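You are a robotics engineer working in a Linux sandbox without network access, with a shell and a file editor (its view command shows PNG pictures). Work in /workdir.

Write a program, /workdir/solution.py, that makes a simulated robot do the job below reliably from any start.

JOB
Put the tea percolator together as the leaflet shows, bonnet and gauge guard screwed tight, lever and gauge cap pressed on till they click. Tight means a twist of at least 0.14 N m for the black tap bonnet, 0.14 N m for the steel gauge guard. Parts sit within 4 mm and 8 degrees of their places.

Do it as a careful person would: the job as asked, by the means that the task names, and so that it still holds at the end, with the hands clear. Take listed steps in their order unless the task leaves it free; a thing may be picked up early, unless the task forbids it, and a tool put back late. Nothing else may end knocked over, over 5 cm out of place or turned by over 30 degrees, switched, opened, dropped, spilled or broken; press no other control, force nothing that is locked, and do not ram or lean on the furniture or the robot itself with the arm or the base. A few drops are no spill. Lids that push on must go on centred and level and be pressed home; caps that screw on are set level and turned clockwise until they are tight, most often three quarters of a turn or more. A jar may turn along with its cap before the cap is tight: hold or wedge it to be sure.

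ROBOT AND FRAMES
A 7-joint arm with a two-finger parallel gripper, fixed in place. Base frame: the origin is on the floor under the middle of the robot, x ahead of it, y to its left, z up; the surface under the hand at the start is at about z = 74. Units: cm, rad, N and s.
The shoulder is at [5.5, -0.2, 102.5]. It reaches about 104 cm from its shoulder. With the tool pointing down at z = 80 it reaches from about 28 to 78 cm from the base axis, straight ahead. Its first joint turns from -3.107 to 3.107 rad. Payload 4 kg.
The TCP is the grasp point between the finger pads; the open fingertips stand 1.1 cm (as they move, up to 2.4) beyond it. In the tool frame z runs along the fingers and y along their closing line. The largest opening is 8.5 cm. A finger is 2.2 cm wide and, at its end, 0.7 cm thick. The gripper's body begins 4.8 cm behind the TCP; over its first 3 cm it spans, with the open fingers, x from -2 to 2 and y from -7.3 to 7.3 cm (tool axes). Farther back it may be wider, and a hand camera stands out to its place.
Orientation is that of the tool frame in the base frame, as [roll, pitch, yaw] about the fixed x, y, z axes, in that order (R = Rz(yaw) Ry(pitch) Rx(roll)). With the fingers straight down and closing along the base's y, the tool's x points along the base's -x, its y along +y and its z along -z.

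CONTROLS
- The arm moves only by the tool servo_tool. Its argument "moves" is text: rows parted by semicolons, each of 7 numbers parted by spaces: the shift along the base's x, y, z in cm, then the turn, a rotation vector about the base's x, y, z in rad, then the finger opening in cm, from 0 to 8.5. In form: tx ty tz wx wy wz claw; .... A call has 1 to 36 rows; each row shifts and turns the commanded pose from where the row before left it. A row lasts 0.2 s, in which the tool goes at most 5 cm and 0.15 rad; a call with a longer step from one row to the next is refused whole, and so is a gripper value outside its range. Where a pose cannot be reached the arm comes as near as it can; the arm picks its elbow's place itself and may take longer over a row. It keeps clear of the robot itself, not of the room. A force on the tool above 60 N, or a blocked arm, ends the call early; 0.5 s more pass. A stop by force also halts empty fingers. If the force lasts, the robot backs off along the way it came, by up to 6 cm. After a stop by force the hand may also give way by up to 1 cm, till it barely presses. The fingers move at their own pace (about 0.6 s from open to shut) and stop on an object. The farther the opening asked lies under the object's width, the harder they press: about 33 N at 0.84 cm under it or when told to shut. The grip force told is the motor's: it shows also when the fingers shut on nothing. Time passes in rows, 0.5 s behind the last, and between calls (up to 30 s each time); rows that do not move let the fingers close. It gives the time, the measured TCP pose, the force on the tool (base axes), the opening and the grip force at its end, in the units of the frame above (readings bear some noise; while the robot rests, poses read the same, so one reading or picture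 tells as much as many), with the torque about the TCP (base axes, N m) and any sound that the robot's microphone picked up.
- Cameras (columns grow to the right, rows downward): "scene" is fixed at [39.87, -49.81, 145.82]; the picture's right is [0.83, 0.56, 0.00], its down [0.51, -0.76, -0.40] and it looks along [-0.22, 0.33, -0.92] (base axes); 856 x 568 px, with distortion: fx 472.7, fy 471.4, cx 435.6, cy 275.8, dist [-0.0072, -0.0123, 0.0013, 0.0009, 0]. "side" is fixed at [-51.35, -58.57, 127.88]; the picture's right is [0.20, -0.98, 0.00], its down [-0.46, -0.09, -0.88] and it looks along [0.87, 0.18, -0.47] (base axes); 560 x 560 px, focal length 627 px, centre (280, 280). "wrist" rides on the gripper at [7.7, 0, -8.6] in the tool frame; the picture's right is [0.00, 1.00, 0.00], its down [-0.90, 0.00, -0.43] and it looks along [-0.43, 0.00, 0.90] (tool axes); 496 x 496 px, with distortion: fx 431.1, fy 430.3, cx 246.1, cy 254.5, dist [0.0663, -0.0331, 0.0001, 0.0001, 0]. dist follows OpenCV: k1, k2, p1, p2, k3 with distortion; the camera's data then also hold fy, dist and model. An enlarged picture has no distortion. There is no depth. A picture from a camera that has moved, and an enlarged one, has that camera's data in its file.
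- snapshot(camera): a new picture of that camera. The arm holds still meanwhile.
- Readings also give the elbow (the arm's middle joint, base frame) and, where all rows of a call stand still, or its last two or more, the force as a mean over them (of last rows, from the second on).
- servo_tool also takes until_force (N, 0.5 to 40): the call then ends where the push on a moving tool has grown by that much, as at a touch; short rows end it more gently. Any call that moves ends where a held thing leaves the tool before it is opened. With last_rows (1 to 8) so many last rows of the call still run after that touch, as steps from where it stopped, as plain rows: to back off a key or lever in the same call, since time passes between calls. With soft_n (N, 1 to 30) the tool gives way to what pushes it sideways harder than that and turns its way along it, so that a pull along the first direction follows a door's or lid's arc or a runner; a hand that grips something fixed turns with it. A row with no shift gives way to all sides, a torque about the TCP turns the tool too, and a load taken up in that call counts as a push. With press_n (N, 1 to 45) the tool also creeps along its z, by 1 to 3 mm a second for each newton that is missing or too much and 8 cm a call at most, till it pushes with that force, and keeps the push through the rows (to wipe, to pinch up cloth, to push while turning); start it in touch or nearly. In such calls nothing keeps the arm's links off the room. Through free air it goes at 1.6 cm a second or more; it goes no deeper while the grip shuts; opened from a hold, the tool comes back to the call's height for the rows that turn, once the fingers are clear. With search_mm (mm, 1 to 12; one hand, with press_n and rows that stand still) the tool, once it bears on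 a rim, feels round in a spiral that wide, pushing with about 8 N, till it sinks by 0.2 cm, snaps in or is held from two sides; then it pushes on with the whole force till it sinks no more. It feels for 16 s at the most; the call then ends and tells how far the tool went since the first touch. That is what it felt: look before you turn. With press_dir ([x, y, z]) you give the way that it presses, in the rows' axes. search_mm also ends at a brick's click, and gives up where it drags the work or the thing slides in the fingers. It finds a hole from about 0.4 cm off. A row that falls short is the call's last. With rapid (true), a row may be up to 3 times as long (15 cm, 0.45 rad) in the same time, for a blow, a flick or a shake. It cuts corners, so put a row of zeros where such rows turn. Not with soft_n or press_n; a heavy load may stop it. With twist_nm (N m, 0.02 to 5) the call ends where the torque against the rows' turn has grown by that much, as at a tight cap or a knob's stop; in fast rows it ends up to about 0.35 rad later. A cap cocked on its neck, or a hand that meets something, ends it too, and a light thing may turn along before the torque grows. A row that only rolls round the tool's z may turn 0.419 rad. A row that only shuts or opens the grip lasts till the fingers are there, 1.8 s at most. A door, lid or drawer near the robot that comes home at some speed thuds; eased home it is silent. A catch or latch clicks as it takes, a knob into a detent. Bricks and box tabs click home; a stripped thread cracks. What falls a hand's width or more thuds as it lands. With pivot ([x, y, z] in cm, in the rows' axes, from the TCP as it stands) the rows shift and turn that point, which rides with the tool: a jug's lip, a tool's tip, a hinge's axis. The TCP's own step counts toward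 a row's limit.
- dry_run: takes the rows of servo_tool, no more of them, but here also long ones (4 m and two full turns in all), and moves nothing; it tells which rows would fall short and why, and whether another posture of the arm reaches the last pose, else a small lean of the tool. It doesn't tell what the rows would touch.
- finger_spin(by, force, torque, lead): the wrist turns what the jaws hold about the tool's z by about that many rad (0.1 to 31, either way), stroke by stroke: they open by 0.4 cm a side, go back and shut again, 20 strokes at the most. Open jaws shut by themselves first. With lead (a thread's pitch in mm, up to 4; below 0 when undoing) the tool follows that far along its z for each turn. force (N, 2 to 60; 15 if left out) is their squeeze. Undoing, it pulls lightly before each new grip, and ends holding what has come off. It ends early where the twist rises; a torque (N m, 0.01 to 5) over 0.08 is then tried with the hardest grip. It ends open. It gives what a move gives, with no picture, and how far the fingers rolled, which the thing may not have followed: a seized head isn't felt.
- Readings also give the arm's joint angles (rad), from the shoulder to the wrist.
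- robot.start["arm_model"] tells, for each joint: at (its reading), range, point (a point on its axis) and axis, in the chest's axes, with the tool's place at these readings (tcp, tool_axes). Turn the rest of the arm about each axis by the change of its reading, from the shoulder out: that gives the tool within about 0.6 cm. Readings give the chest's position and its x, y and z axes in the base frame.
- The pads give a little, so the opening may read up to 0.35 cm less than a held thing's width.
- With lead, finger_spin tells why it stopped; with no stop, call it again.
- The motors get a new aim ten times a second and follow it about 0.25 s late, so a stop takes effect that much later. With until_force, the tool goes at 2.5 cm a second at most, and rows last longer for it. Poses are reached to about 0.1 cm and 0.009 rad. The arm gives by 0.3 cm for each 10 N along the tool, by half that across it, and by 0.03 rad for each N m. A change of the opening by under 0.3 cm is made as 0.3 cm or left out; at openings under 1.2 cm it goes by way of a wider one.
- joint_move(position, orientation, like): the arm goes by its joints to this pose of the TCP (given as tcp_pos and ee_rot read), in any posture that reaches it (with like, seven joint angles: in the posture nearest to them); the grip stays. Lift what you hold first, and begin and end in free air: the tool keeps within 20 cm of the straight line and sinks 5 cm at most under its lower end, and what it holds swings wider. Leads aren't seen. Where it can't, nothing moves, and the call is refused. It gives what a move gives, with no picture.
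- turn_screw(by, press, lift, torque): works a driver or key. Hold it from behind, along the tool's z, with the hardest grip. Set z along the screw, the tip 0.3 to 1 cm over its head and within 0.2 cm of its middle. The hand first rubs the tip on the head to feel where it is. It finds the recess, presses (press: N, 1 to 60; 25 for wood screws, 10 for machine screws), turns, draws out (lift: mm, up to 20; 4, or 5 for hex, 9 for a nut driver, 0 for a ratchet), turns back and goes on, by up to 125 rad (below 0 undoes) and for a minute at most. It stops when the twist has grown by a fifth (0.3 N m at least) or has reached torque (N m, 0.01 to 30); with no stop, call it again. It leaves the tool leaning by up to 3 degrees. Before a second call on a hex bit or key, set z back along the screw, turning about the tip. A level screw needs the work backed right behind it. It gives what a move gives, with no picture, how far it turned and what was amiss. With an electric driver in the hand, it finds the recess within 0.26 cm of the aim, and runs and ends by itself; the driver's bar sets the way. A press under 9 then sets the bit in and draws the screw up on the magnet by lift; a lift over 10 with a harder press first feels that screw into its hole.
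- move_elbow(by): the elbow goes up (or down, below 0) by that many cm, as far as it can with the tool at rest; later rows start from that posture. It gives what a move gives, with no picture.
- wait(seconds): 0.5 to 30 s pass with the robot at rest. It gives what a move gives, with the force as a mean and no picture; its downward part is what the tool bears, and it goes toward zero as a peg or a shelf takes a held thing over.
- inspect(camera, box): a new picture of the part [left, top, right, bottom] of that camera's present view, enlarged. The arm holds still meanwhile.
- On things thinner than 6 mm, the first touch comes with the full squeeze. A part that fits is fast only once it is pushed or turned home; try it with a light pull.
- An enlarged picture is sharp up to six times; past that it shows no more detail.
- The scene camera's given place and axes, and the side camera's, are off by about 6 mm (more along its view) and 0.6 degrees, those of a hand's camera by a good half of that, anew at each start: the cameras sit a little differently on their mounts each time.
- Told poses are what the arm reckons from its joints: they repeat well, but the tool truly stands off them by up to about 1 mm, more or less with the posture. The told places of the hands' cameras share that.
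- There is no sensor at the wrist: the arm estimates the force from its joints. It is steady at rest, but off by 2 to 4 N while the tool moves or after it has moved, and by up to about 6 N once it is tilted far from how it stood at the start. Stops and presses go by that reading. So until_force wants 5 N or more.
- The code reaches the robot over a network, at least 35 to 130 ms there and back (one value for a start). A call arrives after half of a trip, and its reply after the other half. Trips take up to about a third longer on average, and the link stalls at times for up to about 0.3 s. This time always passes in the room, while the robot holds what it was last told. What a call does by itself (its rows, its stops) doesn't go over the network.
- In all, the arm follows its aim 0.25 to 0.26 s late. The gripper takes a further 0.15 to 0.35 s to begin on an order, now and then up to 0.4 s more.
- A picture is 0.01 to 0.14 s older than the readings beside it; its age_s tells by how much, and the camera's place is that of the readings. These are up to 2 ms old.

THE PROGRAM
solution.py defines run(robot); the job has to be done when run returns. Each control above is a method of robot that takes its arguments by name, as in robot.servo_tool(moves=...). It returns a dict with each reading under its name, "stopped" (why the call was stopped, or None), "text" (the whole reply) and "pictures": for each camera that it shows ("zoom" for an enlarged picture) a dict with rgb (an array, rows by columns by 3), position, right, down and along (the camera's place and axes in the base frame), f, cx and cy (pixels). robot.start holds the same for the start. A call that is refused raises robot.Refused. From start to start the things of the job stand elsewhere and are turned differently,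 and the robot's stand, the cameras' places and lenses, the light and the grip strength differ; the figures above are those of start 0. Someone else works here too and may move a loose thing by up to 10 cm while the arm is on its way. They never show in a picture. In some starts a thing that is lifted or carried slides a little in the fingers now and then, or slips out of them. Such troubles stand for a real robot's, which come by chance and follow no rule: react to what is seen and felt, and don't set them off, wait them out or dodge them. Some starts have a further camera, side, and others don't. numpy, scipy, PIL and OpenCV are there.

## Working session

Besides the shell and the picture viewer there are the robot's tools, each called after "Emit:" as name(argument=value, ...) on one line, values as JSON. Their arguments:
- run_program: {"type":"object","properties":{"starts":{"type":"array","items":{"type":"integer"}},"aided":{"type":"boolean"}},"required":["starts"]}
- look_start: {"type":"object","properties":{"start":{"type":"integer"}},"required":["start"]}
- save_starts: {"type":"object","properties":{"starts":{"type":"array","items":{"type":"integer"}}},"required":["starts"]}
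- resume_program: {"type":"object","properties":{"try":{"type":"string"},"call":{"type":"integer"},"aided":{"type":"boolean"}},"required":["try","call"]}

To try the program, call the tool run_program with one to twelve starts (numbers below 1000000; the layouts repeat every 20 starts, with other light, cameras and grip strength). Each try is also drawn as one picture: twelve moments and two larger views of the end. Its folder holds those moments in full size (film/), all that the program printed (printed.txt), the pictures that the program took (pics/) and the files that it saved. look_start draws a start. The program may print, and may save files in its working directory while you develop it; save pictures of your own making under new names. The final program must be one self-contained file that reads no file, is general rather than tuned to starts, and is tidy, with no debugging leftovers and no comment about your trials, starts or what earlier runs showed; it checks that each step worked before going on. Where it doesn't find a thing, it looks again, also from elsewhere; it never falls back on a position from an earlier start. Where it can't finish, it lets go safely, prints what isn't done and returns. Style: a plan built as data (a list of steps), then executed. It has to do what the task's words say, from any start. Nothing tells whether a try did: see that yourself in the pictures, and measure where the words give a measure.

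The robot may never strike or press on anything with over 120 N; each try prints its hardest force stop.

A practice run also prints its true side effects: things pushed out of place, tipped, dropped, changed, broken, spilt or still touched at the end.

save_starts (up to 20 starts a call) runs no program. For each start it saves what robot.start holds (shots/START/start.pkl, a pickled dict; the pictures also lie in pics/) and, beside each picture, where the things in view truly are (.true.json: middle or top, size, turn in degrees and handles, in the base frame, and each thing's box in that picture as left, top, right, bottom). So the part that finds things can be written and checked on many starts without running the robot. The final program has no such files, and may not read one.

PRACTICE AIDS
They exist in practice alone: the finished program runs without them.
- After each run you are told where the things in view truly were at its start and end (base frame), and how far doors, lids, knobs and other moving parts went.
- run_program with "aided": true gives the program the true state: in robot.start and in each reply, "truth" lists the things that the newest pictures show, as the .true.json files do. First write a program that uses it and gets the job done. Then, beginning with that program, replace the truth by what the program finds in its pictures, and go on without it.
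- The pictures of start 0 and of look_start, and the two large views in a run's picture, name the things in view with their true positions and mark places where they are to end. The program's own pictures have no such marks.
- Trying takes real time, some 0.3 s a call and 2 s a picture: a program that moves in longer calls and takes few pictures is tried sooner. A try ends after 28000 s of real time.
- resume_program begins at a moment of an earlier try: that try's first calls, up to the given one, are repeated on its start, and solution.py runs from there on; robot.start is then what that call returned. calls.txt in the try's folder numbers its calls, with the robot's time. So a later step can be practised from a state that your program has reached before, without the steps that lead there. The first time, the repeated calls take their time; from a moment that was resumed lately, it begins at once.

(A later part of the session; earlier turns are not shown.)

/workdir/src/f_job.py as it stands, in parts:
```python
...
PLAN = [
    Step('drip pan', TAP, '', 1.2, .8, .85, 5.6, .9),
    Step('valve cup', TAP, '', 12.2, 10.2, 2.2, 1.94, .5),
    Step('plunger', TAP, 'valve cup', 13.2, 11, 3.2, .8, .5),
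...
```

```bash
cd /workdir; for k in 5 7 8 4; do grep -B3 -A1 "^SEARCHED" runs/024_start$k/log.txt | grep -v MOVED | grep -v "servo [12]  " | cut -c1-330 | sed 's/  */ /g'; done; grep -B8 -A3 JUMP runs/024_start5/log.txt | cut -c1-330; grep -h "^arrived" runs/024_start5/log.txt | cut -c9-80 | awk 'NR%2==0' | sed 's/  */ /g'
```

```text
touch lever [-0.026 -0.131 16.501] 14.0
 #164 servo 21 {'press_n': 10, 'search_mm': 4, 'press_dir': [0, 0, -1]} [28.52 -0.7 93.53] err [ 0.09 0.43 -2.57] [0.007 0.031 0. ] F [-3.5, 1.5, -0.1] M [-0.19, -0.18, -0.02] w 1.01 44.3 q7 -1.49 t 262.1 | stopped in row 21: it sank and bears again, or is held from two sides ['mean force: [-0.81, 0.54, 6.79]', 'the tool w
SEARCHED lever [-0.11 0.338 13.933] 14.0
 #166 servo 2 {'until_force': 6} [28.5 -0.7 93.53] err [-0.02 0. 0.43] [-0. -0.002 -0. ] F [-3.0, 2.1, 1.1] M [-0.18, -0.16, -0.02] w 1.01 44.4 q7 -1.49 t 264.0 | stopped in row 2: the force on the tool changed by as much as was asked []
touch lever [-0.009 -0.005 16.518] 14.0
 #172 servo 21 {'press_n': 10, 'search_mm': 4, 'press_dir': [0, 0, -1]} [ 22.11 -29.14 93.69] err [ 0.51 0.47 -2.42] [ 0.001 0.02 -0. ] F [-2.3, 1.6, 2.0] M [-0.18, -0.05, 0.09] w 1.01 34.5 q7 -1.59 t 266.3 | stopped in row 21: it sank and bears again, or is held from two sides ['mean force: [-1.22, -0.05, 7.89]', 'the t
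SEARCHED lever [ 0.408 0.467 14.098] 14.0
 #174 servo 2 {'until_force': 6} [ 22.12 -29.16 93.69] err [ 0.01 -0.02 0.6 ] [ 0.001 -0.001 0. ] F [-1.1, -1.6, 1.5] M [0.15, -0.02, 0.01] w 1.01 35.1 q7 -1.59 t 268.1 | stopped in row 2: the force on the tool changed by as much as was asked []
touch cap [-0.091 -0.078 19.759] 18.9
 #311 servo 21 {'press_n': 10, 'search_mm': 4, 'press_dir': [0, 0, -1]} [ 23.79 -31.95 95.53] err [ 0.03 0.24 -0.9 ] [-0.023 -0.007 -0.002] F [0.6, -1.1, 1.1] M [0.13, 0.05, 0.13] w 2.69 30.3 q7 -0.69 t 476.4 | stopped in row 21: it sank and bears again, or is held from two sides ['mean force: [-0.08, -0.03, 7.9]', 'the tool
SEARCHED cap [-0.042 0.101 18.86 ] 18.9
 #313 servo 2 {'until_force': 6} [ 23.79 -31.95 95.53] err [0. 0. 0.46] [0. 0. 0.] F [0.3, -0.5, 1.2] M [0.16, 0.06, 0.13] w 2.69 30.6 q7 -0.69 t 478.2 | stopped in row 2: the force on the tool changed by as much as was asked []
 #197 servo 21 {'press_n': 10, 'search_mm': 4, 'press_dir': [0, 0, -1]} [ 29.97 -38.33 88.22] err [-0.5 0.7 -0.61] [-0. -0.003 -0.066] F [-8.9, 6.0, 14.2] M [-0.32, 0.8, -0.02] w 1.15 20.2 q7 0.7 t 312.5 | None ['mean force: [0.65, -0.36, 9.64]', 'the tool went since the first touch: [-0.47, 0.7, -0.61]', 'heard: pop']
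SEARCHED seal [-0.455 0.674 10.928] 11.2
 #199 servo 1 {'until_force': 6} [ 30.01 -38.36 88.25] err [ 0.04 -0.03 -0.14] [ 0.007 -0. 0.001] F [-6.7, 1.4, 3.3] M [-0.13, 0.67, -0.03] w 1.15 19.8 q7 0.69 t 314.1
--
touch guard [ 0.037 0.046 11.796] 11.4
 #222 servo 21 {'press_n': 10, 'search_mm': 4, 'press_dir': [0, 0, -1]} [ 30.79 -39.21 95.36] err [-0.05 0.46 -0.77] [-0.005 0.025 -0.003] F [0.7, -0.7, 8.1] M [-0.03, 0.55, -0.1] w 2.08 34.2 q7 0.07 t 366.1 | None ['mean force: [1.65, -0.71, 8.54]', 'the tool went since the first touch: [-0.05, 0.52, -0.76]']
SEARCHED guard [-0.262 0.462 11.056] 11.4
 #224 servo 1 {'until_force': 6} [ 30.81 -39.19 95.36] err [0.02 0.02 0.16] [-0.001 0.002 0.001] F [1.2, -1.9, 8.3] M [-0.14, 0.44, 0.0] w 2.08 34.6 q7 0.06 t 367.8
--
 #338 servo 21 {'press_n': 10, 'search_mm': 4, 'press_dir': [0, 0, -1]} [ 29.75 -39.16 96.62] err [-0.58 -0.04 -0.05] [-0.008 -0.009 0.004] F [9.6, -1.9, 6.2] M [-0.05, 0.4, 0.09] w 1.2 19.1 q7 -0.26 t 578.2 | None ['mean force: [1.33, 1.16, 8.81]', 'the tool went since the first touch: [-0.6, -0.05, 0.0]']
SEARCHED tube [-1.04 0.241 13.313] 12.8
 #340 servo 4 {'until_force': 6} [ 29.75 -39.09 96.67] err [0. 0.07 1.06] [-0.003 0.001 -0.003] F [2.4, 0.9, 0.1] M [-0.12, 0.41, 0.02] w 1.2 18.9 q7 -0.26 t 580.2 | stopped in row 3: the force on the tool changed by as much as was asked []
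--
touch cap [-0.343 0.266 21.412] 18.9
 #361 servo 21 {'press_n': 10, 'search_mm': 4, 'press_dir': [0, 0, -1]} [ 30.36 -39.06 97.01] err [-0.14 0.13 -0.93] [-0.011 0.006 -0.004] F [3.0, 0.1, 3.5] M [-0.06, 0.47, 0.09] w 2.69 42.0 q7 0.22 t 614.9 | stopped in row 17: it sank and bears again, or is held from two sides ['mean force: [2.57, 0.09, 7.21]', 'the tool w
SEARCHED cap [-0.508 0.389 20.502] 18.9
 #363 servo 8 {'until_force': 6} [ 30.36 -39.15 97.02] err [ 0. -0.09 2.11] [-0. -0. 0.002] F [3.5, 0.8, 2.1] M [-0.19, 0.61, 0.08] w 2.69 42.0 q7 0.22 t 617.0 | stopped in row 3: the force on the tool changed by as much as was asked []
site 0.0 [46.212 -1.053 82.913] [-0.146 -0.029  0.   ] 0.593
   #330 servo 22  [ 46.44   1.8  104.68] err [-0.03  0.02 -0.03] [ 0.001 -0.003  0.003] F [0.6, 0.9, 0.0] M [-0.21, -0.09, -0.13] w 8.53 0.1 q7 -1.3 t 549.4
arrived [-2.025 -0.696 -1.684  1.532 -0.262  1.393 -1.299] [16.92, 25.2, 134.43]
site 0.0 [46.124 -1.053 82.913] [-0.234 -0.029  0.   ] 0.366
bias 0.0 [0.001 0.044 0.   ] mean [46.168 -1.053 82.913] true [39.3, -0.9, 85.2] -91.0
STEP stem 0 real 303.643
choose stem 1.19 0.799 [ 0.   0.  13.2] -45.0 -0.0 0.0
   #332 servo 12  [ 36.93 -30.27 102.97] err [6.73 6.53 0.57] [-0.071 -0.065 -0.16 ] F [0.3, 0.0, 0.2] M [0.04, 0.13, -0.19] w 2.59 0.0 q7 0.61 t 556.6 | None ['out of reach, approached as far as the arm can: row 10 (row 10: joint 1 at its end (1 is at the shoulder); short by 1.9 cm and 0.035 rad)']
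JUMP [ 30.2 -36.8 102.4] [ 36.93 -30.27 102.97] [-3.06  -0.717 -1.515  1.602 -0.775  1.508  0.607]
   #333 servo 2  [ 36.87 -30.18 109.14] err [-0.06  0.09 -1.26] [-0.002 -0.002 -0.004] F [0.0, 1.4, -0.2] M [-0.17, -0.01, -0.05] w 2.59 0.1 q7 0.49 t 557.7 | None ['out of reach, approached as far as the arm can: row 2 (row 2: joint 1 at its end (1 is at the shoulder); short by 1.3 cm and 0.0 rad)']
   #334 jump 0  [ 30.14 -36.8  110.42] err [0. 0. 0.] [0. 0. 0.] F [0.8, 1.4, 1.1] M [-0.33, -0.11, -0.06] w 2.59 0.0 q7 0.21 t 563.8
   #335 servo 5  [ 30.23 -36.82  94.21] err [ 0.03 -0.02  0.01] [ 0.001  0.003 -0.006] F [-1.3, 0.3, 0.4] M [-0.05, -0.2, 0.11] w 2.59 0.0 q7 0.19 t 565.3
[ 0.754 -0.094 0.042 2.075 0.002 0.714 -0.002] [3.51, -3.11, 144.4]
[ 0.084 -0.108 0.766 2.065 0.152 0.707 -0.145] [1.9, -1.11, 144.39]
[ 0.6 -0.103 0.606 2.271 0.068 0.96 -1.604] [3.1, -2.79, 144.39]
[ 1.742 -1.213 1.703 1.63 1.044 1.4 1.414] [13.91, -38.42, 117.7
[ 2.257 -0.874 2.278 1.532 0.719 1.079 -0.414] [27.51, -23.68, 129.8
[ 1.745 -0.377 2.337 2.218 0.421 0.705 -0.229] [10.2, -14.58, 141.81
[ 0.04 0.991 1.093 1.433 -0.894 1.258 0.356] [41.5, 0.6, 124.99]
[-0.878 0.883 -0.595 1.189 0.478 1.206 -1.288] [26.11, -25.29, 129.4
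[-0.511 0.106 -0.503 2.114 0.056 0.934 -1.593] [9.3, -2.59, 144.42]
[-0.684 0.948 -0.003 1.059 0.002 1.141 0.159] [32.09, -21.99, 127.1
[-0.255 0.072 -0.225 2.105 0.012 0.967 -1.546] [8.61, -1.32, 144.5]
[-0.41 0.023 -0.375 1.988 0.005 1.14 0.026] [6.41, -0.81, 144.61]
[-1.56 0.51 -1.019 2.004 0.546 0.934 -0.524] [5.4, -20.0, 139.51]
[-1.492 -0.087 -1.319 1.883 -0.094 1.278 -1.367] [4.6, 4.18, 144.31]
[-1.309 0.487 -1.754 1.953 0.49 1.318 -0.595] [9.71, -18.81, 140.0]
[-1.14 1.009 -1.789 1.52 0.614 1.552 1.009] [19.59, -32.59, 125.4
[-0.998 0.417 -0.012 1.681 0.009 1.047 0.192] [14.79, -14.58, 141.0
[ 0.401 0.857 -0.44 1.258 0.367 1.101 -0.347] [35.31, 11.79, 130.2]
[ 0.188 0.759 -0.393 1.503 0.326 0.949 -0.293] [34.4, 4.81, 133.22]
[ 0.347 0.525 -0.545 1.923 0.37 0.796 -0.312] [25.8, 6.5, 139.0]
[-0.283 0.22 -0.335 1.318 0.07 1.607 -0.042] [14.51, -3.09, 143.59
```

```bash
cd /workdir; for k in 5 6 7 8 9; do grep -h "^touch" runs/024_start$k/log.txt | sed 's/touch //; s/drip pan/pan/; s/valve cup/cup/; s/[][]//g' | awk '{printf "%s %.2f %.2f %+.2f; ", $1,$2,$3,$4-$5}'; echo; grep -h "^hard" runs/024_start$k/log.txt | sed 's/[][,]//g' | awk '{printf "%.2f%s/%s/F%s/z%.2f ", $2, ($3=="True"?"S":""), $6,$9,$12}'; echo; done; grep -h "^guide" runs/024_start{5,6,7,8,9}/log.txt | grep -v "0. 0. 0." | sed 's/guide//; s/[][]//g' | awk '{printf "%.2f,%.2f ", $1,$2}'
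```

```text
pan 0.04 -0.07 -0.03; cup 0.04 -0.01 +0.03; plunger 0.01 -0.12 -0.07; bonnet -0.10 -0.00 -0.04; lever -0.03 -0.13 +2.50; lever -0.12 0.34 -0.07; seal -0.08 -0.01 -0.07; guard -0.07 0.08 -0.06; tube -0.06 -0.08 -0.02; cap -0.03 -0.03 +0.00; stem -0.05 -0.08 +0.03; basket 0.01 -0.03 -0.09; cover 0.05 -0.09 -0.00; lid 0.05 0.02 +0.01; 
0.01S/-0.21/F0.2/z15.39 0.02S/-0.17/F3.2/z15.36 0.03S/-0.06/F5.5/z15.35 0.02S/0.02/F3.6/z15.35 0.03S/-0.19/F-0.4/z15.41 0.02S/-0.08/F2.9/z15.41 0.02S/-0.27/F5.9/z15.40 0.03S/-0.1/F0.4/z15.40 
pan -0.04 0.08 -0.01; cup 0.01 0.08 -0.04; plunger -0.08 0.02 -0.03; bonnet 0.01 0.01 +0.04; lever -0.06 0.05 +0.12; seal -0.05 -0.00 +0.01; guard -0.00 -0.02 -0.02; tube -0.00 0.00 -0.04; cap -0.02 0.03 +0.14; stem -0.11 -0.01 +0.02; basket -0.05 -0.03 -0.07; cover -0.10 -0.11 +0.17; lid -0.01 -0.00 +0.02; 
0.19/0.43/F24.4/z15.26 0.21/0.3/F24.6/z15.13 0.15S/0.04/F3.3/z15.01 0.03S/-0.14/F3.8/z14.99 0.04S/-0.07/F0.7/z15.36 0.02S/-0.04/F2.1/z15.35 0.02S/0.13/F2.5/z15.34 0.04S/0.03/F-0.6/z15.34 
pan -0.03 0.01 -0.02; cup 0.01 0.02 -0.05; plunger 0.02 -0.03 +0.07; bonnet -0.04 0.05 +0.01; lever -0.01 -0.01 +2.52; lever 0.41 0.46 +0.10; seal -0.07 0.06 +0.06; guard 0.07 -0.02 -0.02; tube 0.04 -0.05 -0.01; cap -0.04 0.01 +0.10; stem -0.04 0.17 +0.04; basket 0.06 0.16 -0.05; cover 0.00 0.21 +0.01; lid -0.01 0.02 +0.05; 
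0.15S/-0.05/F0.6/z15.26 0.02S/0.02/F1.4/z15.25 0.04S/-0.1/F0.1/z15.25 0.04S/0.01/F1./z15.26 0.07S/-0.17/F0.1/z15.33 0.08S/-0.24/F1.6/z15.31 0.02S/-0.27/F-0.2/z15.29 0.03S/-0.21/F0.9/z15.29 
pan -0.04 -0.08 +0.09; cup 0.10 -0.02 -0.03; plunger 0.09 0.02 -0.06; bonnet -0.04 -0.00 -0.04; lever 0.09 0.09 +0.11; seal 0.05 0.02 +0.26; guard -0.02 -0.07 +0.00; tube -0.14 -0.07 +0.00; cap -0.09 -0.08 +0.86; cap -0.04 0.10 -0.04; stem -0.01 0.04 +0.02; basket -0.01 0.03 -0.03; cover 0.07 0.02 -0.04; lid -0.05 0.06 +0.01; 
0.07S/0.0/F0.3/z15.30 0.07S/-0.04/F0.5/z15.30 0.03S/-0.02/F0.8/z15.29 0.02S/0.11/F2.3/z15.29 0.03S/-0.18/F0.3/z15.38 0.08S/-0.22/F0.2/z15.38 0.04S/-0.13/F-1./z15.38 0.02S/-0.06/F0.3/z15.37 
pan 0.00 -0.01 -0.02; cup 0.07 0.05 +0.01; plunger 0.01 0.15 -0.06; bonnet -0.02 0.04 -0.02; lever 0.07 0.08 +0.11; seal -0.04 0.06 -0.10; guard 0.05 0.06 -0.02; tube -0.01 -0.01 -0.03; cap -0.06 0.01 +0.11; stem 0.04 -0.01 +0.03; basket -0.04 -0.07 -0.08; cover -0.05 -0.04 -0.02; lid 0.04 -0.03 +0.03; 
0.03S/-0.07/F1.1/z15.39 0.05S/0.01/F2.9/z15.37 0.04S/-0.1/F2.2/z15.37 0.03S/-0.17/F0.6/z15.37 0.04S/-0.18/F1.6/z15.40 0.04S/-0.16/F1.4/z15.40 0.03S/-0.14/F1.2/z15.40 0.02S/0.06/F1.5/z15.40 
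-0.04,-0.04 -0.05,-0.13 -0.05,-0.13 -0.03,-0.04 -0.03,-0.04 -0.07,-0.06 -0.05,-0.08 -0.08,0.05 -0.09,0.01 -0.09,0.01 -0.04,0.06 -0.04,0.06 -0.10,-0.01 -0.08,-0.06 0.01,-0.01 -0.02,-0.05 -0.02,-0.05 -0.03,-0.00 -0.03,-0.00 -0.04,0.16 -0.01,0.23 0.01,0.02 0.05,0.05 0.05,0.05 -0.09,-0.05 -0.09,-0.05 -0.00,0.04 0.07,-0.01 0.06,0.07 0.05,0.03 0.05,0.03 -0.06,0.04 -0.06,0.04 -0.04,-0.01 -0.11,-0.01 
```

```bash
cd /workdir; ls; ls src dev; wc -l src/*; cat build.sh; cat src/a_base.py src/z_log.py
```

```text
__pycache__
build.sh
dev
pics
runs
shots
solution.py
src
start0
dev:
arm1.py
fit0.py
lib0.py
load.py
mod.py
mont.py
mount1.npy
mount17.npy
mount3.npy
padfit.npy
t1.py
t10.py
t2.py
t3.py
t4.py
t5.py
t6.py
t7.py
t8.py
t9.py
u1.py
u2.py
u3.py
u4.py
vis.py

src:
a_base.py
b_shapes.py
c2_search.py
c_vision.py
d_arm.py
e_common.py
e_exp1.py
e_exp2.py
e_exp3.py
e_exp4.py
e_exp5.py
e_exp6.py
e_exp7.py
f_job.py
z_log.py
   67 src/a_base.py
  174 src/b_shapes.py
   45 src/c2_search.py
  165 src/c_vision.py
  189 src/d_arm.py
   39 src/e_common.py
   47 src/e_exp1.py
    8 src/e_exp2.py
   13 src/e_exp3.py
   22 src/e_exp4.py
   14 src/e_exp5.py
   22 src/e_exp6.py
   28 src/e_exp7.py
  398 src/f_job.py
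   51 src/z_log.py
 1282 total
#!/bin/bash
cd /workdir/src; cat a_base.py z_log.py b_shapes.py c_vision.py c2_search.py d_arm.py "$@" > ../solution.py; python3 -m py_compile ../solution.py
"""Puts the tea percolator together in the order of its leaflet. Units: cm, rad, N."""
from dataclasses import dataclass, field

import cv2
import numpy as np
from scipy.optimize import least_squares
from scipy.spatial.transform import Rotation

UP = np.array([0., 0., 1.])


class Trouble(Exception):
    """Something did not go as it should."""


def turn(vector):
    return Rotation.from_rotvec(vector).as_matrix()


def turn_between(start, end):
    return Rotation.from_matrix(end @ start.T).as_rotvec()


def wrap(angle):
    return (angle + np.pi) % (2 * np.pi) - np.pi


def heading(vector):
    return np.arctan2(vector[1], vector[0])


def tool(azimuth, lean=0.):
    """Fingers down, the hand camera on the side `azimuth`, the hand leaning to that side."""
    return turn(azimuth * UP) @ turn([0, lean, 0]) @ np.diag([1., -1, -1])


# An outline is an array of edge points, each with the edge's direction.

def line(a, b, n=12):
    a, b = np.array(a, float), np.array(b, float)
    along = (np.arange(n)[:, None] + .5) / n
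    return np.hstack([a + along * (b - a), np.tile((b - a) / np.linalg.norm(b - a), (n, 1))])


def circle(r, z, n=48):
    t = (np.arange(n) + .5) / n * 2 * np.pi
    return np.stack([r * np.cos(t), r * np.sin(t), z + 0 * t, -np.sin(t), np.cos(t), 0 * t], 1)


def polygon(corners, n=12):
    return np.vstack([line(a, b, n) for a, b in zip(corners, corners[1:] + corners[:1])])


def rectangle(x, y, z, n=12):
    return polygon([(x, y, z), (-x, y, z), (-x, -y, z), (x, -y, z)], n)


def placed(outline, p, R=np.eye(3)):
    return np.hstack([outline[:, :3] @ R.T + p, outline[:, 3:] @ R.T])


def sight_lines(points, eye):
    """Points on the way from each point to the eye."""
    ray = eye - points
    ray /= np.linalg.norm(ray, axis=1, keepdims=True)
    return points[:, None] + ray[:, None] * np.geomspace(.06, 16, 48)[:, None]


import pickle, time
np.set_printoptions(suppress=True, linewidth=220, precision=3)
class Log:
    def __init__(s): s.f = None; s.n = 0; s.k = 0; s.truth = {}; s.shots = []; s.t0 = time.time(); s.quiet = False; s.held = None
    def say(s, *a):
        if s.quiet: return
        if s.f is None: s.f = open('log.txt', 'w')
        print(*[np.round(x, 3) if isinstance(x, (float, np.floating)) else x for x in a], file=s.f, flush=True)
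    def call(s, kind, arm, options, n):
        r = arm.reply
        skip = ('clock','tcp_pos','ee_rot','contact_force','moment','width','gripper_force','joint angles','elbow','chest position','chest axes',"joints allow a turn about the tool's z of")
        extra = [l for l in r['text'].split('\n') if l.split(':')[0] not in skip and l.strip() and l != r['stopped']]
        s.say('  ', '#%d' % s.n, kind, n, options or '', np.round(arm.p, 2), 'err', np.round(arm.p - arm.aim_p, 2), np.round(turn_between(arm.aim_R, arm.R), 3), 'F', r['contact_force'], 'M', r['moment'], 'w', r['width'], r['gripper_force'], 'q7', round(arm.q[6], 2), 't', r['clock'], *(['|', str(r['stopped']).split('; the commanded pose')[0], extra] if extra or r['stopped'] else []))
    def shot(s, shot, pic):
        if s.quiet: return
        shot.n = s.n
        if 'position' not in pic: cv2.imwrite('pano%03d.jpg' % s.n, np.clip(shot.rgb, 0, 255).astype(np.uint8)[..., ::-1], [cv2.IMWRITE_JPEG_QUALITY, 97])
        s.shots.append(dict({k: v for k, v in pic.items() if k != 'rgb'}, n=s.n, truth={k: (v.get('centre'), v.get('yaw'), v.get('tilt'), v['n']) for k, v in s.truth.items()}, eye=shot.eye, axes=shot.axes, hand=shot.hand))
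        pickle.dump(s.shots, open('shots.pkl', 'wb'))
    def draw(s, shots, outlines, name):
        if s.quiet: return
        ims = []
        for shot, E in zip(shots, outlines):
            im = (255 * (shot.rgb / 255) ** .7).astype(np.uint8)
            for u in shot.pixels(E[:, :3]):
                if np.abs(u).max() < 5000: cv2.circle(im, tuple(np.round(u * 8).astype(int)), 7, (0, 255, 0), -1, cv2.LINE_AA, 3)
            ims.append(im)
        cv2.imwrite('o%03d_%s.jpg' % (s.n, name.replace(' ', '_')), np.hstack(ims)[..., ::-1])
    def wrap(s, robot):
        log = s
        class Proxy:
            start = robot.start; Refused = robot.Refused
            def __getattr__(self, name):
                def call(**k):
                    r = getattr(robot, name)(**k); log.n += 1; log.note(r); return r
                return call
        s.note(robot.start); return Proxy()
    def note(s, r):
        t = r.get('truth')
        if t:
            if isinstance(t, dict): t = t.get('things', [])
            for th in t:
                old = s.truth.get(th['name'])
                if old and 'tray' not in th['name'] and not (s.held and s.held.split()[-1] == th['name'].split()[-1]) and 'centre' in th and (np.linalg.norm(np.subtract(old['centre'], th['centre'])) > .25 or abs(old.get('tilt', 0) - th.get('tilt', 0)) > 2):
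                    s.say('MOVED', th['name'], old['centre'], old.get('yaw'), old.get('tilt'), '#%d' % old['n'], '->', th['centre'], th.get('yaw'), th.get('tilt'), '#%d' % s.n)
                s.truth[th['name']] = dict(th, n=s.n)
    def true(s, name):
        for k, v in s.truth.items():
            if k.split()[-1] == name.split()[-1]: return v
LOG = Log()
```

```bash
cd /workdir; cat src/b_shapes.py src/c_vision.py src/c2_search.py
```

```text
@dataclass
class Shape:
    """A turned part, as (radius, height) from its foot up, with further rings and edges on it."""
    profile: list
    rings: list = ()
    edges: np.ndarray = field(default_factory=lambda: np.zeros((0, 6)))

    @property
    def height(self):
        return max(self.profile[-1][1], self.edges[:, 2].max(initial=0))

    def holds(self, points):
        r, z = np.array(self.profile).T
        radius = np.interp(points[..., 2], z + 1e-4 * np.arange(len(z)), r, 0, 0)
        return np.hypot(points[..., 0], points[..., 1]) < radius - .012

    def all_edges(self, eye):
        edges = [circle(r, z) for r, z in [*self.profile, *self.rings]] + [self.edges]
        for (r0, z0), (r1, z1) in zip(self.profile, self.profile[1:]):
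            if z1 - z0 > .5:
                cosine = (r0 + (eye[2] - z0) * (r1 - r0) / (z1 - z0)) / (np.hypot(*eye[:2]) + 1e-6)
                for side in (1, -1) if abs(cosine) < .98 else ():
                    a = heading(eye) + side * np.arccos(cosine)
                    out = np.array([np.cos(a), np.sin(a), 0])
                    edges.append(line(r0 * out + z0 * UP, r1 * out + z1 * UP, int(min(24, 4 + 5 * (z1 - z0)))))
        return np.vstack(edges)

    def outline(self, eye):
        """The edges that show from `eye`, in the shape's own frame."""
        edges = self.all_edges(eye)
        return edges[~self.holds(sight_lines(edges[:, :3], eye)).any(1)]

    def skin(self):
        rings = [circle(r0 + t * (r1 - r0), z0 + t * (z1 - z0), int(12 + 8 * max(r0, r1)))
                 for (r0, z0), (r1, z1) in zip(self.profile, self.profile[1:])
                 for t in np.linspace(0, 1, 2 + int(np.hypot(r1 - r0, z1 - z0)))]
        return np.vstack(rings + [self.edges])[:, :3]


class Lever(Shape):
    """A cone with a flat blade on it, whose faces look along x."""

    def holds(self, points):
        x, y, z = np.abs(points[..., 0]), np.abs(points[..., 1]), points[..., 2]
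        return super().holds(points) | ((x < .4) & (y < .85 + .1 * (z - 2.7)) & (z > 2.7) & (z < 6.1))


class Pan(Shape):
    """A flat box with slats across it, long along y."""

    def holds(self, points):
        return (np.abs(points - UP) < (2.7, 5.4, .95)).all(-1)

    def all_edges(self, eye):
        return self.edges


def blade():
    sides = [line((x, .9 * s, 2.8), (x, 1.25 * s, 5.8), 12) for x in (-.47, .47) for s in (1, -1)]
    return np.vstack(sides + [rectangle(.47, .95, 6.2, 10)])


def pan_edges():
    def rounded(x, y, z, c=.6):
        return [line((s * x, c - y, z), (s * x, y - c, z), 30) for s in (1, -1)] + \
               [line((c - x, s * y, z), (x - c, s * y, z), 20) for s in (1, -1)]
    return np.vstack(rounded(2.8, 5.5, 2) + rounded(2.8, 5.5, .1))


SHAPES = {
    'drip pan': Pan([(0, 0), (0, 2)], edges=pan_edges()),
    'valve cup': Shape([(.8, 0), (.97, .3), (.97, 3)], [(.79, 3)]),
    'plunger': Shape([(.6, 0), (.6, 2), (.4, 2), (.4, 5.45), (.3, 5.6)]),
    'bonnet': Shape([(2, 0), (2, 2.16), (1.86, 2.53)], [(.47, 2.75)]),
    'lever': Lever([(1.2, 0), (.93, 2.7)], edges=blade()),
    'seal': Shape([(.52, 0), (.6, .11), (.61, 1.46), (.5, 1.6)], [(.29, 1.6)]),
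    'guard': Shape([(1.5, 0), (1.49, 1.56), (1.05, 1.89), (1.03, 8.94), (.97, 9)], [(.84, 9)]),
    'tube': Shape([(.6, 0), (.6, 8.5), (.52, 8.6)], [(.39, 8.6)]),
    'cap': Shape([(1.4, 0), (1.41, 1.24), (1.15, 2.8), (.9, 3.1)]),
    'stem': Shape([(2.4, 0), (2.4, .44), (.5, 1.37), (.5, 7.3), (1.1, 7.3), (1.1, 7.5), (.5, 7.5), (.5, 12.58),
                   (.38, 12.8)]),
    'basket': Shape([(4.52, .3), (4.52, 4)], [(4.41, 4), (.9, 4), (.56, 4)]),
    'cover': Shape([(4.7, .4), (4.7, .55), (1.08, .6), (1.08, 2.4), (.9, 2.6)]),
    'lid': Shape([(7.8, 1.16), (1.56, 2.85), (1.6, 4.57), (1.31, 4.9)]),
}

# The body's frame stands on the table under the pot's axis, its x along the pipe toward the tap.
POT, GAUGE, TAP = 0., 11.65, 17.75
RIM = 22.5


@dataclass
class Thing:
    shape: Shape
    p: np.ndarray
    R: np.ndarray = field(default_factory=lambda: np.eye(3))

    def local(self, points):
        return (points - self.p) @ self.R

    def skin(self):
        return self.shape.skin() @ self.R.T + self.p

    @property
    def middle(self):
        return self.p + self.R[:, 2] * self.shape.height / 2


class Body(Shape):
    """The pot with its handles, its pipe and the plate under it."""

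    def holds(self, points):
        x, y, z = points[..., 0], points[..., 1], points[..., 2]
        r = np.hypot(x, y)
        return (((r < 7.55) & ((r > 7.1) | (z < 7.9)) & (z < RIM - .2))
                | ((np.hypot(x - TAP, y) < 1.6) & (z > 8.5) & (z < 12.1))
                | ((np.hypot(y, z - 9.8) < .7) & (x > 7.5) & (x < TAP)))

    def skin(self):
        posts = [Shape([(r, low), (r, high)]).skin() + (x, 0, 0)
                 for x, r, low, high in ((POT, 7.7, 0, RIM), (TAP, 1.7, 7, 12.2), (GAUGE, 1, 8, 11.85))]
        handles = [rectangle(2.6, 10.95, z, 24)[:, :3] for z in (17.5, 19.5)]
        return np.vstack(posts + handles + [self.edges[:, :3]])


def body_edges():
    plate = [line((8, y, .6), (21.2, y, .6), 24) for y in (-6.1, 6.1)] + [line((21.35, -6, .6), (21.35, 6, .6), 24)]
    pipe = [line((GAUGE + 1.1, y, 9.8), (TAP - 1.8, y, 9.8), 10) for y in (-.8, .8)]
    sockets = [placed(circle(r, z, 24), (x, 0, 0)) for x, r, z in ((TAP, 1.6, 12.2), (TAP, 1.19, 12.2), (GAUGE, 1, 11.85))]
    return np.vstack(plate + pipe + sockets)


BODY = Body([(7.67, RIM - .15)], [(3.3, 8.9), (2.89, 8.9)], body_edges())


def fingertip(width):
    """How far the fingertips stand beyond the TCP."""
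    return 2.4 - 5.83 + np.sqrt(5.83 ** 2 - (width / 2 - .55) ** 2)


def hand_boxes(width):
    """The hand as boxes (low corner, high corner) in the tool frame."""
    g, tip, elbow = width / 2, fingertip(width), min(6.1 + .2 * width, 7.4)
    finger = [((-1.1, g, tip - 3.75), (1.1, g + .68, tip)),
              ((-.75, g, tip - 3.75), (.75, g + 1.35, tip - .65)),
              ((-1.35, g, tip - 5.6), (1.35, g + 3, tip - 3.9)),
              ((-.6, g, tip - 7.5), (.6, (g + 3.6 + elbow) / 2, tip - 5.3)),
              ((-.6, g, -9.3), (.6, elbow, tip - 7.3)),
              ((-2, g, -10.3), (2, max(g + 1.4, 3), tip - 6.1))]
    other = [((x0, -y1, z0), (x1, -y0, z1)) for (x0, y0, z0), (x1, y1, z1) in finger]
    rest = [((-2, -4.4, -10.3), (2, 4.4, -4.8)), ((-3.75, -3.75, -35), (3.75, 3.75, -10.3)),
            ((-5.45, -1.7, -12.1), (-3.2, 1.7, -8.45)), ((6.4, -2.2, -11.7), (9.6, 2.2, -8.5)),
            ((3.7, -1.5, -12.8), (7, 1.5, -10.3)), ((0, -4.5, -16.6), (7.5, 4.5, -14))]
    return np.array(finger + other + rest)


def room(points, p, R, width):
    """The least distance between the hand and the points."""
    boxes, local = hand_boxes(width), ((points - p) @ R)[:, None]
    outside = np.maximum(boxes[:, 0] - local, local - boxes[:, 1])
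    return (np.linalg.norm(np.maximum(outside, 0), axis=2) + np.minimum(outside.max(2), 0)).min()


def pad_edges(width):
    gap, root = width / 2 + .017, fingertip(width) - 3.72
    edges = []
    for s in (1, -1):
        edges += [line((x, s * y, root + start), (x, s * y, root + 3), 16)
                  for x, y, start in ((1.1, gap + .154, .1), (1.1, gap + .661, .1), (-1.1, gap, .9))]
        edges += [line((1.1, s * (gap + y), z), (1.1, s * (gap + .61), z), 8)
                  for y, z in ((.05, root + 3.409), (.2, root))]
    return np.vstack(edges)


class Shot:
    """A picture with its camera."""

    def __init__(self, picture, eye=None, axes=None):
        self.rgb = picture['rgb'].astype(np.float32)
        if eye is None:
            eye = np.array(picture['position'], float)
            axes = Rotation.from_matrix(np.array([picture[k] for k in ('right', 'down', 'along')]).T).as_matrix()
        self.eye, self.axes = eye, axes
        self.focal = np.array([picture['f'], picture.get('fy', picture['f'])])
        self.centre = np.array([picture['cx'], picture['cy']])
        self.dist = np.array(picture.get('dist', np.zeros(5)), float)
        self.tones = np.sqrt(self.rgb + 8) * 20
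        smooth = cv2.GaussianBlur(self.tones, (0, 0), 1.)
        self.slopes = cv2.Sobel(smooth, cv2.CV_32F, 1, 0) / 8, cv2.Sobel(smooth, cv2.CV_32F, 0, 1) / 8
        self.hand = None

    def pixels(self, points):
        local = (np.asarray(points) - self.eye) @ self.axes
        xy = local[..., :2] / np.maximum(local[..., 2:], 1e-3)
        if self.dist.any():
            k1, k2, p1, p2, k3 = self.dist
            x, y = xy[..., 0], xy[..., 1]
            r2 = np.minimum(x * x + y * y, 1.5)
            gain = 1 + r2 * (k1 + r2 * (k2 + r2 * k3))
            xy = np.stack([x * gain + 2 * p1 * x * y + p2 * (r2 + 2 * x * x),
                           y * gain + p1 * (r2 + 2 * y * y) + 2 * p2 * x * y], -1)
        return xy * self.focal + self.centre

    def per_cm(self, point):
        return self.focal[0] / ((point - self.eye) @ self.axes[:, 2])

    def inside(self, uv, margin=3):
        return ((uv > margin) & (uv < np.array(self.rgb.shape[1::-1]) - 1 - margin)).all(-1)

    def sample(self, uv, image=None):
        uv = uv.astype(np.float32)
        return cv2.remap(self.rgb if image is None else image, uv[..., 0], uv[..., 1], cv2.INTER_LINEAR,
                         borderMode=cv2.BORDER_REPLICATE)

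    def normals(self, outline):
        uv = self.pixels(outline[:, :3])
        tangent = self.pixels(outline[:, :3] + .01 * outline[:, 3:]) - uv
        return uv, tangent[:, ::-1] * (1, -1) / (np.linalg.norm(tangent, axis=1, keepdims=True) + 1e-9)

    def match(self, outline, reach):
        """For each outline point the nearest clear edge across it: place, normal and weight."""
        uv, normal = self.normals(outline)
        steps = np.arange(-reach, reach + .01, .25)
        at = uv[:, None] + steps[:, None] * normal[:, None]
        gx, gy = (self.sample(at, slope) for slope in self.slopes)
        strength = np.linalg.norm(gx * normal[:, :1, None] + gy * normal[:, 1:, None], axis=2)
        peak = np.zeros(strength.shape, bool)
        peak[:, 1:-1] = (strength[:, 1:-1] >= strength[:, :-2]) & (strength[:, 1:-1] > strength[:, 2:])
        best = np.arange(len(uv)), (peak * strength / (strength + 4) * np.exp(-.5 * (steps / reach) ** 2)).argmax(1)
        weight = strength[best] ** 2 / ((gx[best] ** 2 + gy[best] ** 2).sum(1) + 4)
        return at[best], normal, weight * (peak[best] & self.inside(uv))

    def best_shift(self, outline, span):
        """The shift of up to `span` pixels that lays the outline best on edges, and how well."""
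        uv, normal = self.normals(outline)
        gx, gy = self.slopes
        energy = (gx * gx + gy * gy).sum(2) + 4
        a, b = (np.pad(layer.sum(2) / energy, span) for layer in (gx * gx - gy * gy, 2 * gx * gy))
        total, seen = np.zeros((2 * span + 1,) * 2, np.float32), self.inside(uv)
        for (u, v), (x, y) in zip(np.round(uv[seen]).astype(int), normal[seen].astype(np.float32)):
            at = np.s_[v:v + 2 * span + 1, u:u + 2 * span + 1]
            total += (x * x - y * y) * a[at] + 2 * x * y * b[at]
        v, u = np.unravel_index(total.argmax(), total.shape)
        return np.array([u - span, v - span]), total.max() / max(seen.sum(), 1)

    def on_level(self, uv, z):
        """Where the sight line through a pixel meets the height z."""
        matrix = np.array([[self.focal[0], 0, self.centre[0]], [0, self.focal[1], self.centre[1]], [0, 0, 1]])
        xy = cv2.undistortPoints(np.array(uv, float).reshape(1, 1, 2), matrix, self.dist).ravel()
        ray = self.axes @ np.r_[xy, 1]
        return self.eye + ray * (z - self.eye[2]) / ray[2]

    def unhidden(self, points, others=()):
        """Which points are in the picture and behind neither the fingers nor the other things."""
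        way = sight_lines(points, self.eye)
        free = self.inside(self.pixels(points))
        for thing in others:
            free &= ~thing.shape.holds(thing.local(way)).any(1)
        if self.hand:
            p, R, width = self.hand
            eye, local = (self.eye - p) @ R, (points - p) @ R
            for low, high in hand_boxes(width)[[0, 1, 2, 6, 7, 8]]:
                a, b = (low - local) / (eye - local + 1e-9), (high - local) / (eye - local + 1e-9)
                enter, leave = np.minimum(a, b).max(1), np.maximum(a, b).min(1)
                free &= (enter > leave) | (leave < .01)
        return free


def fit(shots, outlines, pose, start, spread, reaches=(8, 5, 3, 2)):
    """Lays outlines on the pictures' edges. pose(x, shot) places them; x stays near `start`.

    outlines(x, shot) gives what the shot shows, in the frame that pose places. Returns x and the share that fits.
    """
    start, spread = np.array(start, float), np.array(spread, float)
    x = start.copy()
    for reach in reaches:
        views = [(shot, outlines(x, shot)) for shot in shots]
        views = [(shot, edges, *shot.match(placed(edges, *pose(x, shot)), reach)) for shot, edges in views if len(edges)]
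        if not views:
            return x, 0.
        weight = np.concatenate([view[-1] for view in views])

        def misses(y):
            return np.concatenate([((shot.pixels(placed(edges, *pose(y, shot))[:, :3]) - at) * normal).sum(1)
                                   for shot, edges, at, normal, _ in views])

        def costs(d):
            r = np.sqrt(weight) * misses(start + d * spread) * 4 / reach
            return np.r_[np.sign(r) * np.sqrt(np.log1p(r * r)) * reach / 2.8, d]

        x = start + least_squares(costs, (x - start) / spread, max_nfev=12).x * spread
    return x, float(np.mean(weight * (np.abs(misses(x)) < 1.6)))


def seen_edges(thing, shot, others=()):
    edges = thing.shape.outline(thing.local(shot.eye))
    return edges[shot.unhidden(placed(edges, thing.p, thing.R)[:, :3], others)]


def find_near(shots, thing, span, others=(), rise=.01, spin=1e-4):
    """The thing's pose near the one supposed: up to `span` aside, about `rise` up and `spin` turned."""
    first, p = shots[0], thing.p
    edges = placed(seen_edges(thing, first, others), thing.p, thing.R)
    if len(edges) < 8:
        return thing, 0.
    middle = edges[:, :3].mean(0)
    shift, _ = first.best_shift(edges, int(min(span * first.per_cm(middle), 150)) + 1)
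    p = p + first.on_level(first.pixels(middle) + shift, middle[2]) - middle

    def pose(x, _=None):
        return p + x[:3], turn(x[3] * UP) @ thing.R

    x, share = fit(shots, lambda x, shot: seen_edges(Thing(thing.shape, *pose(x)), shot, others), pose,
                   np.zeros(4), (.3, .3, rise, spin), (5, 3, 2))
    return Thing(thing.shape, *pose(x)), share


def find_ring(shots, centre, inner, outer, span):
    """The middle of a flat ring: edges along both rims, none between them."""
    step = (outer - inner) / 14
    n, m = int((outer + .1) / step), int(span / step)
    y, x = np.mgrid[-n:n + 1, -n:n + 1] * step
    r, angle = np.hypot(x, y), np.arctan2(y, x)
    rims = sum(np.exp(-.5 * ((r - q) / step) ** 2) / q for q in (inner, outer))
    band = 1. * ((r > inner + 2.5 * step) & (r < outer - 2.5 * step))
    kernels = rims * np.cos(2 * angle) / rims.sum(), rims * np.sin(2 * angle) / rims.sum(), -band / band.sum()
    y, x = np.mgrid[-n - m:n + m + 1, -n - m:n + m + 1] * step
    total = 0
    for shot in shots:
        image = cv2.GaussianBlur(shot.sample(shot.pixels(centre + np.stack([x, y, 0 * x], -1))), (0, 0), .8)
        gx, gy = cv2.Sobel(image, cv2.CV_32F, 1, 0) / 8, cv2.Sobel(image, cv2.CV_32F, 0, 1) / 8
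        a, b = (gx * gx - gy * gy).sum(2), (2 * gx * gy).sum(2)
        size = np.hypot(a, b)
        total += sum(cv2.filter2D(layer / (size + 16), -1, kernel.astype(np.float32))
                     for layer, kernel in zip((a, b, size), kernels))[n:-n, n:-n] / len(shots)
    v, u = np.unravel_index(total.argmax(), total.shape)
    return centre + ((u - m) * step, (v - m) * step, 0), float(total.max())


class Area:
    """A square of the table, as a grid, with the pictures that show it."""

    def __init__(self, shots, centre, half, step):
        self.shots, self.step, self.levels = shots, step, {}
        y, x = np.mgrid[-half:half:step, -half:half:step]
        self.grid = np.stack([x + centre[0], y + centre[1], 0 * x], -1).astype(np.float32)

    def level(self, z):
        """The direction of the edges, as a doubled angle, if they all lay at height z."""
        if z not in self.levels:
            total, count = 0, 0
            for shot in self.shots:
                uv = shot.pixels(self.grid + z * UP)
                flat = cv2.GaussianBlur(shot.sample(uv, shot.tones), (0, 0), .8)
                gx, gy = cv2.Sobel(flat, cv2.CV_32F, 1, 0) / 8, cv2.Sobel(flat, cv2.CV_32F, 0, 1) / 8
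                a, b, seen = (gx * gx - gy * gy).sum(2), (2 * gx * gy).sum(2), shot.inside(uv)
                total, count = total + np.stack([a, b]) * seen / (np.hypot(a, b) + 9), count + seen
            self.levels[z] = (total / np.maximum(count, 1) ** .7).astype(np.float32)
        return self.levels[z]

    def agreement(self, edges):
        """How well the level edges lie on edges of the pictures, for each place of the grid."""
        n, total = int(np.abs(edges[:, :2]).max() / self.step) + 2, 0
        for z in np.unique(edges[:, 2]):
            part = edges[edges[:, 2] == z]
            u, v = np.round(part[:, :2] / self.step).astype(int).T + n
            doubled = 2 * np.arctan2(part[:, 4], part[:, 3])
            for layer, weights in zip(self.level(round(z, 2)), (-np.cos(doubled), -np.sin(doubled))):
                kernel = np.zeros((2 * n + 1, 2 * n + 1), np.float32)
                np.add.at(kernel, (v, u), weights / len(edges))
                total = total + cv2.filter2D(layer, -1, kernel, borderType=cv2.BORDER_CONSTANT)
        return total

    def candidates(self, edges, z, count, yaws=(0.,)):
        """The likeliest places and turns for a thing with these level edges that stands at height z."""
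        maps = np.array([self.agreement(placed(edges, z * UP, turn(yaw * UP))) for yaw in yaws])
        best, found = maps.max(0), []
        for _ in range(count):
            v, u = np.unravel_index(best.argmax(), best.shape)
            found.append((self.grid[v, u] + z * UP, yaws[maps[:, v, u].argmax()], float(best[v, u])))
            cv2.circle(best, (int(u), int(v)), int(1.2 / self.step), -1, -1)
        return found
```

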